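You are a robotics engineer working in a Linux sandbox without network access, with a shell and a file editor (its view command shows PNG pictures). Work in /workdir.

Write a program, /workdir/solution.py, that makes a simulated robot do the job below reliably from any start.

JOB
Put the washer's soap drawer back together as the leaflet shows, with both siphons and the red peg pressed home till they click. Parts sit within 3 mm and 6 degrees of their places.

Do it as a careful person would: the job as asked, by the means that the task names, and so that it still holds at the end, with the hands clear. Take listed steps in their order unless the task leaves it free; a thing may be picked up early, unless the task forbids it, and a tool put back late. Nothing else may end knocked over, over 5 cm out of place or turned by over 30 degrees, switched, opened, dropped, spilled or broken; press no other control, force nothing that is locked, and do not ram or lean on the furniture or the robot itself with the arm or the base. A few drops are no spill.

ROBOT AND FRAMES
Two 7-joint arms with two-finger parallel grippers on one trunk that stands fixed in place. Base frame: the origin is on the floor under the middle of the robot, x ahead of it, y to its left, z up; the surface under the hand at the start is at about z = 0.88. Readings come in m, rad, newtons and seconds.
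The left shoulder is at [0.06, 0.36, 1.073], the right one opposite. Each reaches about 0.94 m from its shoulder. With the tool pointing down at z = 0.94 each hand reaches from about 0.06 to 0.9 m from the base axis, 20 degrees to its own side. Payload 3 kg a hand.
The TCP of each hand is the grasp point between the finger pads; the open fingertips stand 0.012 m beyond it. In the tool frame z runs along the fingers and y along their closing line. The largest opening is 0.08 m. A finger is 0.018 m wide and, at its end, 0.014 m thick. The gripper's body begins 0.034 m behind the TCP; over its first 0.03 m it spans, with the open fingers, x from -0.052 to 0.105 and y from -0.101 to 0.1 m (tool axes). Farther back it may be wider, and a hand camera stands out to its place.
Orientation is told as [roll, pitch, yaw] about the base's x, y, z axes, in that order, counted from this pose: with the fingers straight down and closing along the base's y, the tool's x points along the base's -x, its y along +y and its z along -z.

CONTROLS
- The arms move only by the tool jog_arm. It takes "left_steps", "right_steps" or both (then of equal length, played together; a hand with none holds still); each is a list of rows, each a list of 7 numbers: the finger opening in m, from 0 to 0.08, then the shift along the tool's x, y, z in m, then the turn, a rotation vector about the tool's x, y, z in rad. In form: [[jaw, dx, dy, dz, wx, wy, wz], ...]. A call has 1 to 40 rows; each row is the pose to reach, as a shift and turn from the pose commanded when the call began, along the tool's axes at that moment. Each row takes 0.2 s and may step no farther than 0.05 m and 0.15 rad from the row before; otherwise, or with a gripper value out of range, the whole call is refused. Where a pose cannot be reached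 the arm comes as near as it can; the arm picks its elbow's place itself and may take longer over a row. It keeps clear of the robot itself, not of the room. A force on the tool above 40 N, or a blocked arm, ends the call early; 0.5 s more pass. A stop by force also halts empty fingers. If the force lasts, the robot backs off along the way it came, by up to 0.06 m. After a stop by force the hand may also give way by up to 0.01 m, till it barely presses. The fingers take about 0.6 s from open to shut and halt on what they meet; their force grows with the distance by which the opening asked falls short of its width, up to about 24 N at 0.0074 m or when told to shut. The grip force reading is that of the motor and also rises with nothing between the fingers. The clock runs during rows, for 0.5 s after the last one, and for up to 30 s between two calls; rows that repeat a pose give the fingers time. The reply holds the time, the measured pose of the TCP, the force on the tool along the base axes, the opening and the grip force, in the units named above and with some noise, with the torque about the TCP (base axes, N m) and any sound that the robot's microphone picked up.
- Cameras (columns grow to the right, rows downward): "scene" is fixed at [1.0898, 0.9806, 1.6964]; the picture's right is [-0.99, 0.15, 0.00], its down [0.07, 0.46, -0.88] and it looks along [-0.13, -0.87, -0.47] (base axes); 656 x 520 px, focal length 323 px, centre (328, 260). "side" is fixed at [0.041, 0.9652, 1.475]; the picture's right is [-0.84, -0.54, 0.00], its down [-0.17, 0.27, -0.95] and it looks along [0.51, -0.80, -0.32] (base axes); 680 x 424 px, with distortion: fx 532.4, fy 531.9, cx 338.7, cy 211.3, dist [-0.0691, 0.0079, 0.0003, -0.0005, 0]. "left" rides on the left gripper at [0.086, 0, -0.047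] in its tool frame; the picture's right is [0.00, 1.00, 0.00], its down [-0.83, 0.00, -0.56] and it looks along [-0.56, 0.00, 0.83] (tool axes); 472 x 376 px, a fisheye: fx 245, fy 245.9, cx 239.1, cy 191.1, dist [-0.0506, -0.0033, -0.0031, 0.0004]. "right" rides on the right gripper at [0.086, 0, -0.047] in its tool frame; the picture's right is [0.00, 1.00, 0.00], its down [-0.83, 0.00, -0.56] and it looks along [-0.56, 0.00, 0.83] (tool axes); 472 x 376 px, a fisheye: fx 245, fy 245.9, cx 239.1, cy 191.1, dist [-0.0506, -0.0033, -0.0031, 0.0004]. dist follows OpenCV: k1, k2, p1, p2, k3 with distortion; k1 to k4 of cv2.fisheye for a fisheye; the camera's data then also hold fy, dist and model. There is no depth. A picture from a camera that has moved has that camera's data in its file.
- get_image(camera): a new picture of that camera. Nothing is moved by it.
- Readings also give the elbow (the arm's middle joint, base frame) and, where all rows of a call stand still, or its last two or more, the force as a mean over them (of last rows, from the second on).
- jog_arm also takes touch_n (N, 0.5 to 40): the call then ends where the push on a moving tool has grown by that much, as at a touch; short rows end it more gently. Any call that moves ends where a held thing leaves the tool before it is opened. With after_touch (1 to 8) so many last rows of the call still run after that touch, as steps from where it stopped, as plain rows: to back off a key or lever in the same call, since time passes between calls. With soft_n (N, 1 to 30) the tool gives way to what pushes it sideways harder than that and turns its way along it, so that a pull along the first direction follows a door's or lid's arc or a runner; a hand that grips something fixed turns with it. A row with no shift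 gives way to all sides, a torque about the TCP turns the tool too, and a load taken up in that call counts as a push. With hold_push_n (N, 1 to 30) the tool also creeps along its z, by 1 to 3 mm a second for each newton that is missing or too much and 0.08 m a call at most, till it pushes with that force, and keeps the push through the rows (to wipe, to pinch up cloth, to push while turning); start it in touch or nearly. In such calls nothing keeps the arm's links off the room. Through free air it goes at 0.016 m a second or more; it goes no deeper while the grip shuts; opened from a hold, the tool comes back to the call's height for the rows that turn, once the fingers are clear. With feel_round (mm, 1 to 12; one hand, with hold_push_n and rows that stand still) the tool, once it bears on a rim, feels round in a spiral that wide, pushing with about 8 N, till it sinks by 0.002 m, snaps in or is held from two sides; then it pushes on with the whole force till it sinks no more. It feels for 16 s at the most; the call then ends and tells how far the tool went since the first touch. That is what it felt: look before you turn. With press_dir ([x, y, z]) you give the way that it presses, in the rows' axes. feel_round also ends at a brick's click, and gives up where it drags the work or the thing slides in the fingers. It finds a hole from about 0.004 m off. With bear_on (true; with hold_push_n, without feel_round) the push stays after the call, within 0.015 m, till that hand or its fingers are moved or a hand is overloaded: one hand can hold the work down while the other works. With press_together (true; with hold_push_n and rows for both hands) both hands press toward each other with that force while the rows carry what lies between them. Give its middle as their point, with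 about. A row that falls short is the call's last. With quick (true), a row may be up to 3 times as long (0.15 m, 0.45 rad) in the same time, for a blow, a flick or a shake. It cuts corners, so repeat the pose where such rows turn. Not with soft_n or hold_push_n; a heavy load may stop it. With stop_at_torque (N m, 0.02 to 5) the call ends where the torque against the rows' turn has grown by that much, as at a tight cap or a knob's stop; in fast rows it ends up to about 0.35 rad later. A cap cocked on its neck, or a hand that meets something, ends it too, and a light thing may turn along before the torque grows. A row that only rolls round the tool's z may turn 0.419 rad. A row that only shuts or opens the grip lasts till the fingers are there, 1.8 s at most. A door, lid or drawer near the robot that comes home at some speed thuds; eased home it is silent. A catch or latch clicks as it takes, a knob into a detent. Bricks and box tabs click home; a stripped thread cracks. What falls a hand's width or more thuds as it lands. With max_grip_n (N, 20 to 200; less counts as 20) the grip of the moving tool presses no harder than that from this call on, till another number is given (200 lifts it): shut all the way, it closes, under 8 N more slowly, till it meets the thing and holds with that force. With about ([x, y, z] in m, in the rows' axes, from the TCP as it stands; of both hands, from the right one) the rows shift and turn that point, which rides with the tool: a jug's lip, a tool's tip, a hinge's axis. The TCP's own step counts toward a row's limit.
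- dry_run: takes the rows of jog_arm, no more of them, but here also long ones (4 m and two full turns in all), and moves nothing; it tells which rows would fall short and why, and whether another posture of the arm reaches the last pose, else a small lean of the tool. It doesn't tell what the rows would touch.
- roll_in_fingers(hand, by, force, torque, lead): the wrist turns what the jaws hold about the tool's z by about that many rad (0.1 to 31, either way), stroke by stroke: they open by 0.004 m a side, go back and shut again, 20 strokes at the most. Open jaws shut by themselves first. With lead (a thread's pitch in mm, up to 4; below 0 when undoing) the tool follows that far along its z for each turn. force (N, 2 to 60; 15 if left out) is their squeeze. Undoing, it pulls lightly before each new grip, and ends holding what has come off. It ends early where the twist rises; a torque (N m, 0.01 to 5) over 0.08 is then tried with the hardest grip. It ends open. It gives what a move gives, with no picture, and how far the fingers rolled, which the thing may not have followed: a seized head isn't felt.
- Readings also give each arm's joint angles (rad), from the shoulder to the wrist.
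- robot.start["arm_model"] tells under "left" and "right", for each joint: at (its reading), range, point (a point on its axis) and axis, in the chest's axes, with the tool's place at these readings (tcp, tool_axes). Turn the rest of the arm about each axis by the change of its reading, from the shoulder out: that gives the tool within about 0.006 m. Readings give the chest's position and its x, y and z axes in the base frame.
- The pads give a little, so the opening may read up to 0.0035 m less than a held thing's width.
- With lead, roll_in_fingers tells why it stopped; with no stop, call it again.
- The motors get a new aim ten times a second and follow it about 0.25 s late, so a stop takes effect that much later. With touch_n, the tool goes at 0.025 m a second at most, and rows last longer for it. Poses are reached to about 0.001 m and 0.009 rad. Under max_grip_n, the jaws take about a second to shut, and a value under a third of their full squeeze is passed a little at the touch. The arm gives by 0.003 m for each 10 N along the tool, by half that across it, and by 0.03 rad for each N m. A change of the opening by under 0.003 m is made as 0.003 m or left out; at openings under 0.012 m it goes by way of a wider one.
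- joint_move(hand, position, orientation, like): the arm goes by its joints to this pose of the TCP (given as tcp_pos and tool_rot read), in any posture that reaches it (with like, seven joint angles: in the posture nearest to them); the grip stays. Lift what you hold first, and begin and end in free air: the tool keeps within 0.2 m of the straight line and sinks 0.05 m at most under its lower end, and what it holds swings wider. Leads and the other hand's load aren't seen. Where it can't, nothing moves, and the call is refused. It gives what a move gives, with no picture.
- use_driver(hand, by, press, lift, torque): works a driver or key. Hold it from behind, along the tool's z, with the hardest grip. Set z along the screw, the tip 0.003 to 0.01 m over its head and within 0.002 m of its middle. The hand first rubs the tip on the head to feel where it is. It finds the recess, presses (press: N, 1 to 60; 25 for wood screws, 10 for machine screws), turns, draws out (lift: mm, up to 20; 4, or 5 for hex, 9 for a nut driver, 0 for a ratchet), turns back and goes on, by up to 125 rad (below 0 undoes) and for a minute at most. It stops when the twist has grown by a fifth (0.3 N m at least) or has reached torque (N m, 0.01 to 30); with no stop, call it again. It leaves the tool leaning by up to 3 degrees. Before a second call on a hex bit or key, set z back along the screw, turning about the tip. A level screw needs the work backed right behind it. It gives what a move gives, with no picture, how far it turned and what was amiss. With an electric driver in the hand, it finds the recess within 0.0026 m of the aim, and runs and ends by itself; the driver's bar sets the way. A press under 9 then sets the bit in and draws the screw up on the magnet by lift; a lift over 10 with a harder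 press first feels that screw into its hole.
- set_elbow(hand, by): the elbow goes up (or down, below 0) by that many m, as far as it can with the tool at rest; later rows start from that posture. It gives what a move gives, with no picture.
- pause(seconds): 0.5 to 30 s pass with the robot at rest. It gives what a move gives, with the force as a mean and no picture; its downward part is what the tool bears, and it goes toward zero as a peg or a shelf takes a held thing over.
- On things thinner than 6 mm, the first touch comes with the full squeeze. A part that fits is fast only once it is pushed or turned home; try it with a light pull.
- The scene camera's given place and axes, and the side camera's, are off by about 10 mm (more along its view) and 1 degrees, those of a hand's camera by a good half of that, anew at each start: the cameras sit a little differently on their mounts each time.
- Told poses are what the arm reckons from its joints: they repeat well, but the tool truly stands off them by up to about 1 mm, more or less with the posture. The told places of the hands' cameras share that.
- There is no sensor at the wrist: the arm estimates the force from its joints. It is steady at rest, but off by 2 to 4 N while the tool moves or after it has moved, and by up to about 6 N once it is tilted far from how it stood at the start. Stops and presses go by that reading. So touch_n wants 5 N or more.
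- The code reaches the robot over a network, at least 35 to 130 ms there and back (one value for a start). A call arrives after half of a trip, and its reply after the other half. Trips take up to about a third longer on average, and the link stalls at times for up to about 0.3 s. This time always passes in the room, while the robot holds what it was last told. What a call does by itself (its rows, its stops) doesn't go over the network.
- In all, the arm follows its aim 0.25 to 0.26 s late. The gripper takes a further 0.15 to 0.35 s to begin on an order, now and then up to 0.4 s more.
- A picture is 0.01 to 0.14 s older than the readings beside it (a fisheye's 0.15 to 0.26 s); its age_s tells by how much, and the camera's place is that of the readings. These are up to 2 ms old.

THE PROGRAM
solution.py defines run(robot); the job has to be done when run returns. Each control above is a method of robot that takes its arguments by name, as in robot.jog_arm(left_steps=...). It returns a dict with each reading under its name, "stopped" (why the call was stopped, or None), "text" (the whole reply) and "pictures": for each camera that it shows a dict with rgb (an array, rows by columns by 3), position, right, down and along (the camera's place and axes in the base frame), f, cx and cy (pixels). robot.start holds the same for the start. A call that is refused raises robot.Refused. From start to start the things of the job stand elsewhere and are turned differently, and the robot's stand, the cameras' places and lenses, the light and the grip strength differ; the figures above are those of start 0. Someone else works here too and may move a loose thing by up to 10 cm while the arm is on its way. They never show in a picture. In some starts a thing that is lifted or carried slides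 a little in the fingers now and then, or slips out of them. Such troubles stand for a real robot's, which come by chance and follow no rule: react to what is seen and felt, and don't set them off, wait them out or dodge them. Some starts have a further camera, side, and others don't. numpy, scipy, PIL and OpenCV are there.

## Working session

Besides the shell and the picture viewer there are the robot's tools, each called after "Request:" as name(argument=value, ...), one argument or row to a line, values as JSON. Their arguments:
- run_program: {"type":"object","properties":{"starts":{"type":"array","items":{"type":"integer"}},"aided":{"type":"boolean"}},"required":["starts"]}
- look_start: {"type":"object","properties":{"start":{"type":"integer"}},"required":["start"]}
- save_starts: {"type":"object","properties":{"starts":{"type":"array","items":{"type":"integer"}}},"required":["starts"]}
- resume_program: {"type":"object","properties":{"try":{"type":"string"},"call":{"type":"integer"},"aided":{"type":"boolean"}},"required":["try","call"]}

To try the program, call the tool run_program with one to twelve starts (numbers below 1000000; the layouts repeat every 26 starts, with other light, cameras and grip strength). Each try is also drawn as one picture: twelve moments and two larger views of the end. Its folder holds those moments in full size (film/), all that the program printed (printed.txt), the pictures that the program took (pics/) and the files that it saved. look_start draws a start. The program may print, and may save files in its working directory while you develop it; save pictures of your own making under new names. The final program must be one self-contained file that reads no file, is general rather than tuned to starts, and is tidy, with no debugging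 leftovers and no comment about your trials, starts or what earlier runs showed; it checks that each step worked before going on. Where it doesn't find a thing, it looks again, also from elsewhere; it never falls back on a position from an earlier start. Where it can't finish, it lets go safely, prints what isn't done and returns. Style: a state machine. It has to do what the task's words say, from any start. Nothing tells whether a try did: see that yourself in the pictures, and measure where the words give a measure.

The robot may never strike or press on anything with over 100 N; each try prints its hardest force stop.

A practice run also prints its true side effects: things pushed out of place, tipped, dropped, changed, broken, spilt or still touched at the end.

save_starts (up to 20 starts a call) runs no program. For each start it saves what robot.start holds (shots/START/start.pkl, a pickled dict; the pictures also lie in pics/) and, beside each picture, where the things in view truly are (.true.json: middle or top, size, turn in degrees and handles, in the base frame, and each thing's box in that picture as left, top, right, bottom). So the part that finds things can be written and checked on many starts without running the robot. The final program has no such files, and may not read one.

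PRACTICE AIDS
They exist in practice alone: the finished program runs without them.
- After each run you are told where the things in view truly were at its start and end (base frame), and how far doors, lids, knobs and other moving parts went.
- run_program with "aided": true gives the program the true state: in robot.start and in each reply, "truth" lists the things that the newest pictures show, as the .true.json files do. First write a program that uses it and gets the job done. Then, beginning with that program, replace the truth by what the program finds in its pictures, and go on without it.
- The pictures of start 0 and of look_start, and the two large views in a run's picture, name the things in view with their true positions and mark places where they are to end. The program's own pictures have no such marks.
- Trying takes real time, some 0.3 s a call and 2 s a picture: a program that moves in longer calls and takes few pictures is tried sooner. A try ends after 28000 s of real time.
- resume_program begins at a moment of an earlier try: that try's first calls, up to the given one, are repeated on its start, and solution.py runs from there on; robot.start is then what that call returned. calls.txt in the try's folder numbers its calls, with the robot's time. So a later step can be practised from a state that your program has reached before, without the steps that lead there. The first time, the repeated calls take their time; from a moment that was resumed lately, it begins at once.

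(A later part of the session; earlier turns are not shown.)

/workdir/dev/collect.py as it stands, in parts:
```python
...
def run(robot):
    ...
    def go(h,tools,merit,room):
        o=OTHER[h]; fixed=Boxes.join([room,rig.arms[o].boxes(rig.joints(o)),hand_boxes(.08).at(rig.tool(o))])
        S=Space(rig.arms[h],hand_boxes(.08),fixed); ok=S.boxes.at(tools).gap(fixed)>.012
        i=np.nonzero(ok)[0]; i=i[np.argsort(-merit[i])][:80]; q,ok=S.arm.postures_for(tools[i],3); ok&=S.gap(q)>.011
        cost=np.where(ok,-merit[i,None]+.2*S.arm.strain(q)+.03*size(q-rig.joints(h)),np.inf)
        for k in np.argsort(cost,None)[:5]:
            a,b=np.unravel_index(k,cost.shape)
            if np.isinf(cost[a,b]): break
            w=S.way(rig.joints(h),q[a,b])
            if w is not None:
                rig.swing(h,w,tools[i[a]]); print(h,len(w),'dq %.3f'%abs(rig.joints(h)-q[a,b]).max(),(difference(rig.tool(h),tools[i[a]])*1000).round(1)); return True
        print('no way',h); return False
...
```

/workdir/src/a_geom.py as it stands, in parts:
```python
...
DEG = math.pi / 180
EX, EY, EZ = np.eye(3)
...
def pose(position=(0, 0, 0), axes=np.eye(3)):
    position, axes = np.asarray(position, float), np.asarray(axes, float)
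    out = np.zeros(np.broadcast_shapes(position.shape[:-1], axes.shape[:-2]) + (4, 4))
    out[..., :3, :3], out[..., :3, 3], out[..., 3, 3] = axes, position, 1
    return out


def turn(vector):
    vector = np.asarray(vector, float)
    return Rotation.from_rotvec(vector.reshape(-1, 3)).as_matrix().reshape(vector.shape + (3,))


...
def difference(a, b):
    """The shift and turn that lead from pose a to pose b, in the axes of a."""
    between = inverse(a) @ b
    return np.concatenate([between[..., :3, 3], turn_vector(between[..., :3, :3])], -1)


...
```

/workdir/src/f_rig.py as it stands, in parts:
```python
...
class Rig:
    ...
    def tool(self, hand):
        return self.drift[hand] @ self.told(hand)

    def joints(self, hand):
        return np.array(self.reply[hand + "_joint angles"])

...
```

Request:
run_program(
  starts=[1,21],
  aided=true,
)

```text
start 1: the program ran to its end; ended at 107 s after 74 calls; force stops 0; side effects: none; picture: runs/009_start1/film.png
truly, at the start (base frame, m): divider middle [0.605, 0.21, 0.919], turned -90.0 degrees; divider middle [0.605, 0.15, 0.919], turned -90.0 degrees; liquid gate middle [0.685, 0.21, 0.919], turned -90.0 degrees; fluff sieve middle [0.685, 0.15, 0.919], turned -90.0 degrees; softener cover middle [0.765, -0.155, 0.902], turned -90.0 degrees; measuring beaker middle [0.659, -0.31, 0.916], turned -46.0 degrees; drawer front middle [0.746, -0.231, 0.921], turned 77.0 degrees; softener siphon middle [0.688, 0.295, 0.889], turned -46.0 degrees; bleach siphon middle [0.662, 0.124, 0.898], turned -124.0 degrees; release peg middle [0.77, 0.04, 0.906], turned -90.0 degrees; wringer top roller middle [0.68, 0.47, 1.079], turned to -0.0 degrees (shut 0.0, open 360.0); wringer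 crank middle [0.696, 0.47, 1.025], turned to 0.0 degrees (shut 0.0, open 360.0); crank washer crank middle [0.6, -0.41, 1.099], turned to -0.0 degrees (shut 0.0, open 360.0); dispenser body middle [0.655, -0.042, 0.912], turned -90.0 degrees; drawer board middle [0.68, -0.05, 0.891], turned -90.0 degrees
truly, at the end (base frame, m): divider middle [0.605, 0.21, 0.919], turned -90.0 degrees; divider middle [0.605, 0.15, 0.919], turned -90.0 degrees; liquid gate middle [0.685, 0.21, 0.919], turned -90.0 degrees; fluff sieve middle [0.685, 0.15, 0.919], turned -90.0 degrees; softener cover middle [0.765, -0.155, 0.902], turned -90.0 degrees; measuring beaker middle [0.659, -0.31, 0.916], turned -46.0 degrees; drawer front middle [0.746, -0.231, 0.921], turned 77.0 degrees; softener siphon middle [0.688, 0.295, 0.889], turned -46.0 degrees; bleach siphon middle [0.662, 0.124, 0.898], turned -124.0 degrees; release peg middle [0.77, 0.04, 0.906], turned -90.0 degrees; crank washer crank middle [0.6, -0.41, 1.099], turned to -0.0 degrees (shut 0.0, open 360.0); wringer top roller middle [0.68, 0.47, 1.079], turned to -0.0 degrees (shut 0.0, open 360.0); wringer crank middle [0.696, 0.47, 1.025], turned to 0.0 degrees (shut 0.0, open 360.0)
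truly, parts that move: wringer top roller turns from 0 (shut) to 360 (open) degrees: -0 at the start, -0 to -0 on the way, -0 at the end; wringer crank turns from 0 (shut) to 360 (open) degrees: 0 at the start, 0 to 0 on the way, 0 at the end; crank washer crank turns from 0 (shut) to 360 (open) degrees: -0 at the start, -0 to -0 on the way, -0 at the end
left 2 dq 0.007 [ 0.  -0.4 -0.2  0.   0.   2. ]
right 2 dq 0.004 [-0.5  0.5  0.   0.   0.  -2. ]
left 2 dq 0.012 [-0.   0.4  0.1  2.   4.   4. ]
right 2 dq 0.016 [ 0.1 -1.2  0.1 -2.  -0.  -2. ]
left 2 dq 0.007 [-0.8 -0.7  0.3  2.   0.   0. ]
right 2 dq 0.006 [-0.2  0.4  0.5  2.  -2.  -4. ]
left 2 dq 0.014 [-0.3  0.1 -0.1 -1.3 -0.8  1.9]
left 2 dq 0.030 [ 0.2  0.2 -0.2  4.5 -4.1 -1.7]
left 2 dq 0.007 [ 0.2  0.3 -0.   2.  -4.7  0.9]
left 2 dq 0.071 [-0.4 -0.  -0.2  2.1 -3.2  2.5]
left 2 dq 0.042 [ 0.  -0.6 -0.2  1.  -0.4 -0.9]
left 2 dq 0.062 [-0.4  0.5 -0.4  1.2  1.6  2.4]
left 2 dq 0.019 [ 0.1 -0.3  0.1  0.1  0.6  2. ]
left 2 dq 0.028 [-0.2  0.  -0.4 -0.5  1.   0.9]
left 2 dq 0.047 [-0.1  0.2  0.4 -0.4 -3.5 -0.7]
left 2 dq 0.007 [-0.1 -0.4  0.  -2.   0.   0. ]
right 2 dq 0.055 [ 0.4  0.2 -0.2 -0.7  1.1  2.2]
right 2 dq 0.089 [-0.2 -0.2 -0.   0.1 -1.1  3.7]
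right 2 dq 0.017 [ 0.2  0.1 -0.6 -1.5 -1.  -3.2]
right 2 dq 0.023 [0.1 0.1 0.4 0.1 4.4 1.9]
right 2 dq 0.022 [ 0.7 -0.3 -0.3  1.6  1.1 -0.2]
right 2 dq 0.035 [ 0.1  0.4  0.4 -4.  -0.9  0.6]
right 3 dq 0.004 [ 0.2 -0.5 -0.1  0.2  0.7  3.4]
right 3 dq 0.029 [0.1 0.4 0.  2.9 1.5 4.6]
right 3 dq 0.004 [-0.4  0.4  0.  -0.   3.  -2. ]
clock 106.9

start 21: the program crashed; ended at 15 s after 12 calls; force stops 0; side effects: none; picture: runs/009_start21/film.png
truly, at the start (base frame, m): divider middle [0.795, -0.26, 0.919], turned 90.0 degrees; divider middle [0.795, -0.2, 0.919], turned 90.0 degrees; liquid gate middle [0.715, -0.26, 0.919], turned 90.0 degrees; fluff sieve middle [0.715, -0.2, 0.919], turned 90.0 degrees; softener cover middle [0.648, 0.185, 0.902], turned 36.0 degrees; measuring beaker middle [0.755, 0.233, 0.916], turned -71.0 degrees; drawer front middle [0.683, 0.301, 0.921], turned 99.0 degrees; softener siphon middle [0.632, -0.028, 0.898], turned 20.0 degrees; bleach siphon middle [0.63, -0.2, 0.908], turned 90.0 degrees; release peg middle [0.63, -0.09, 0.906], turned 90.0 degrees; crank washer crank middle [0.8, 0.36, 1.099], turned to -0.0 degrees (shut 0.0, open 360.0); drawer leaflet middle [0.457, 0.013, 1.023], turned 85.0 degrees; scrubbing brush middle [0.5, 0.3, 0.9], turned 15.0 degrees; wringer top roller middle [0.72, -0.52, 1.079], turned to -0.0 degrees (shut 0.0, open 360.0); wringer crank middle [0.705, -0.52, 1.025], turned to 0.0 degrees (shut 0.0, open 360.0); soap bar middle [0.47, 0.44, 0.897], turned 70.0 degrees
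truly, at the end (base frame, m): divider middle [0.795, -0.26, 0.919], turned 90.0 degrees; divider middle [0.795, -0.2, 0.919], turned 90.0 degrees; liquid gate middle [0.715, -0.26, 0.919], turned 90.0 degrees; fluff sieve middle [0.715, -0.2, 0.919], turned 90.0 degrees; softener cover middle [0.648, 0.185, 0.902], turned 36.0 degrees; measuring beaker middle [0.755, 0.233, 0.916], turned -71.0 degrees; drawer front middle [0.683, 0.301, 0.921], turned 99.0 degrees; softener siphon middle [0.632, -0.028, 0.898], turned 20.0 degrees; bleach siphon middle [0.63, -0.2, 0.908], turned 90.0 degrees; release peg middle [0.63, -0.09, 0.906], turned 90.0 degrees; wringer top roller middle [0.72, -0.52, 1.079], turned to -0.0 degrees (shut 0.0, open 360.0); soap bar middle [0.47, 0.44, 0.897], turned 70.0 degrees; wringer crank middle [0.705, -0.52, 1.025], turned to 0.0 degrees (shut 0.0, open 360.0); water jug middle [0.458, 0.691, 0.965], turned 120.0 degrees; scrubbing brush middle [0.5, 0.3, 0.9], turned 15.0 degrees
truly, parts that move: crank washer crank turns from 0 (shut) to 360 (open) degrees: -0 at the start, -0 to -0 on the way, -0 at the end; wringer top roller turns from 0 (shut) to 360 (open) degrees: -0 at the start, -0 to -0 on the way, -0 at the end; wringer crank turns from 0 (shut) to 360 (open) degrees: 0 at the start, 0 to 0 on the way, 0 at the end; island cupboard drawer slides from 0 (shut) to 420 (open) mm: 0 at the start, 0 to 0 on the way, 0 at the end
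left 2 dq 0.008 [ 0.1 -0.2  0.  -4.   0.   2. ]
right 2 dq 0.007 [-0.2  0.4  0.2  2.   2.   2. ]
left 2 dq 0.008 [ 0.3  0.6 -0.1  5.  -2.   4. ]
right 2 dq 0.016 [-0.  -0.2  0.  -5.  -0.  -2. ]
left 2 dq 0.007 [-0.4 -0.2  0.   3.   5.   4. ]
right 2 dq 0.007 [-0.1  0.1 -0.2 -2.   4.  -0. ]
Traceback (most recent call last):
  File "solution.py", line 728, in run
    b=truth[('dispenser body',0)]; Rz=turn(EZ*b['yaw']*DEG); TB=pose(np.array(b['centre'][:2]+[.889])+Rz@[.008,0,0],Rz)
      ~~~~~^^^^^^^^^^^^^^^^^^^^^^
KeyError: ('dispenser body', 0)
```

```bash
cd /workdir; python3 - <<'E'
s=open('dev/collect.py').read()
s=s.replace("""b=truth[('dispenser body',0)]; Rz=turn(EZ*b['yaw']*DEG); TB=pose(np.array(b['centre'][:2]+[.889])+Rz@[.008,0,0],Rz)""","""b=truth[('release peg',0)]; Rz=turn(EZ*b['yaw']*DEG); TB=pose(np.array(b['centre'][:2]+[.889])-Rz@[-.09,.115,0],Rz)""")
s=s.replace("""; print(h,len(w),'dq %.3f'%abs(rig.joints(h)-q[a,b]).max(),(difference(rig.tool(h),tools[i[a]])*1000).round(1))""","")
open('dev/collect.py','w').write(s)
E
cat src/a_geom.py src/b_model.py src/c_view.py src/e_arm.py src/f_rig.py dev/collect.py > solution.py; cat runs/009_start1/pics/*left.json | head -c 700; ls runs/009_start1 runs/009_start1/pics | head -30; python3 sheet.py v/a.png 5 0.8 $(ls runs/009_start1/pics/*.png | grep -v 000_)
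```

```text
{"position": [0.5254, 0.2986, 1.1829], "right": [0.0011, 1.0, -0.0005], "down": [0.826, -0.0006, 0.5637], "along": [0.5637, -0.001, -0.826], "f": 245.0, "cx": 239.1, "cy": 191.1, "fy": 245.9, "dist": [-0.0506, -0.0033, -0.0031, 0.0004], "model": "fisheye", "age_s": 0.199}{"position": [0.4639, 0.1997, 1.3064], "right": [-0.0054, 1.0, 0.0], "down": [0.825, 0.0044, 0.5652], "along": [0.5652, 0.0031, -0.825], "f": 245.0, "cx": 239.1, "cy": 191.1, "fy": 245.9, "dist": [-0.0506, -0.0033, -0.0031, 0.0004], "model": "fisheye", "age_s": 0.176}{"position": [0.5769, 0.0575, 1.1192], "right": [0.5094, 0.817, -0.2701], "down": [0.6734, -0.1831, 0.7162], "along": [0.5358, -0.5468, -0.6434], "f": 245.0, "cruns/009_start1:
calls.txt
data.pkl
film
film.png
pics
printed.txt
solution.py

runs/009_start1/pics:
000_left.json
000_left.png
000_right.json
000_right.png
000_scene.json
000_scene.png
000_side.json
000_side.png
008_left.json
008_left.png
012_right.json
012_right.png
019_left.json
019_left.png
023_left.json
023_left.png
026_left.json
026_left.png
030_left.json
030_left.png
```

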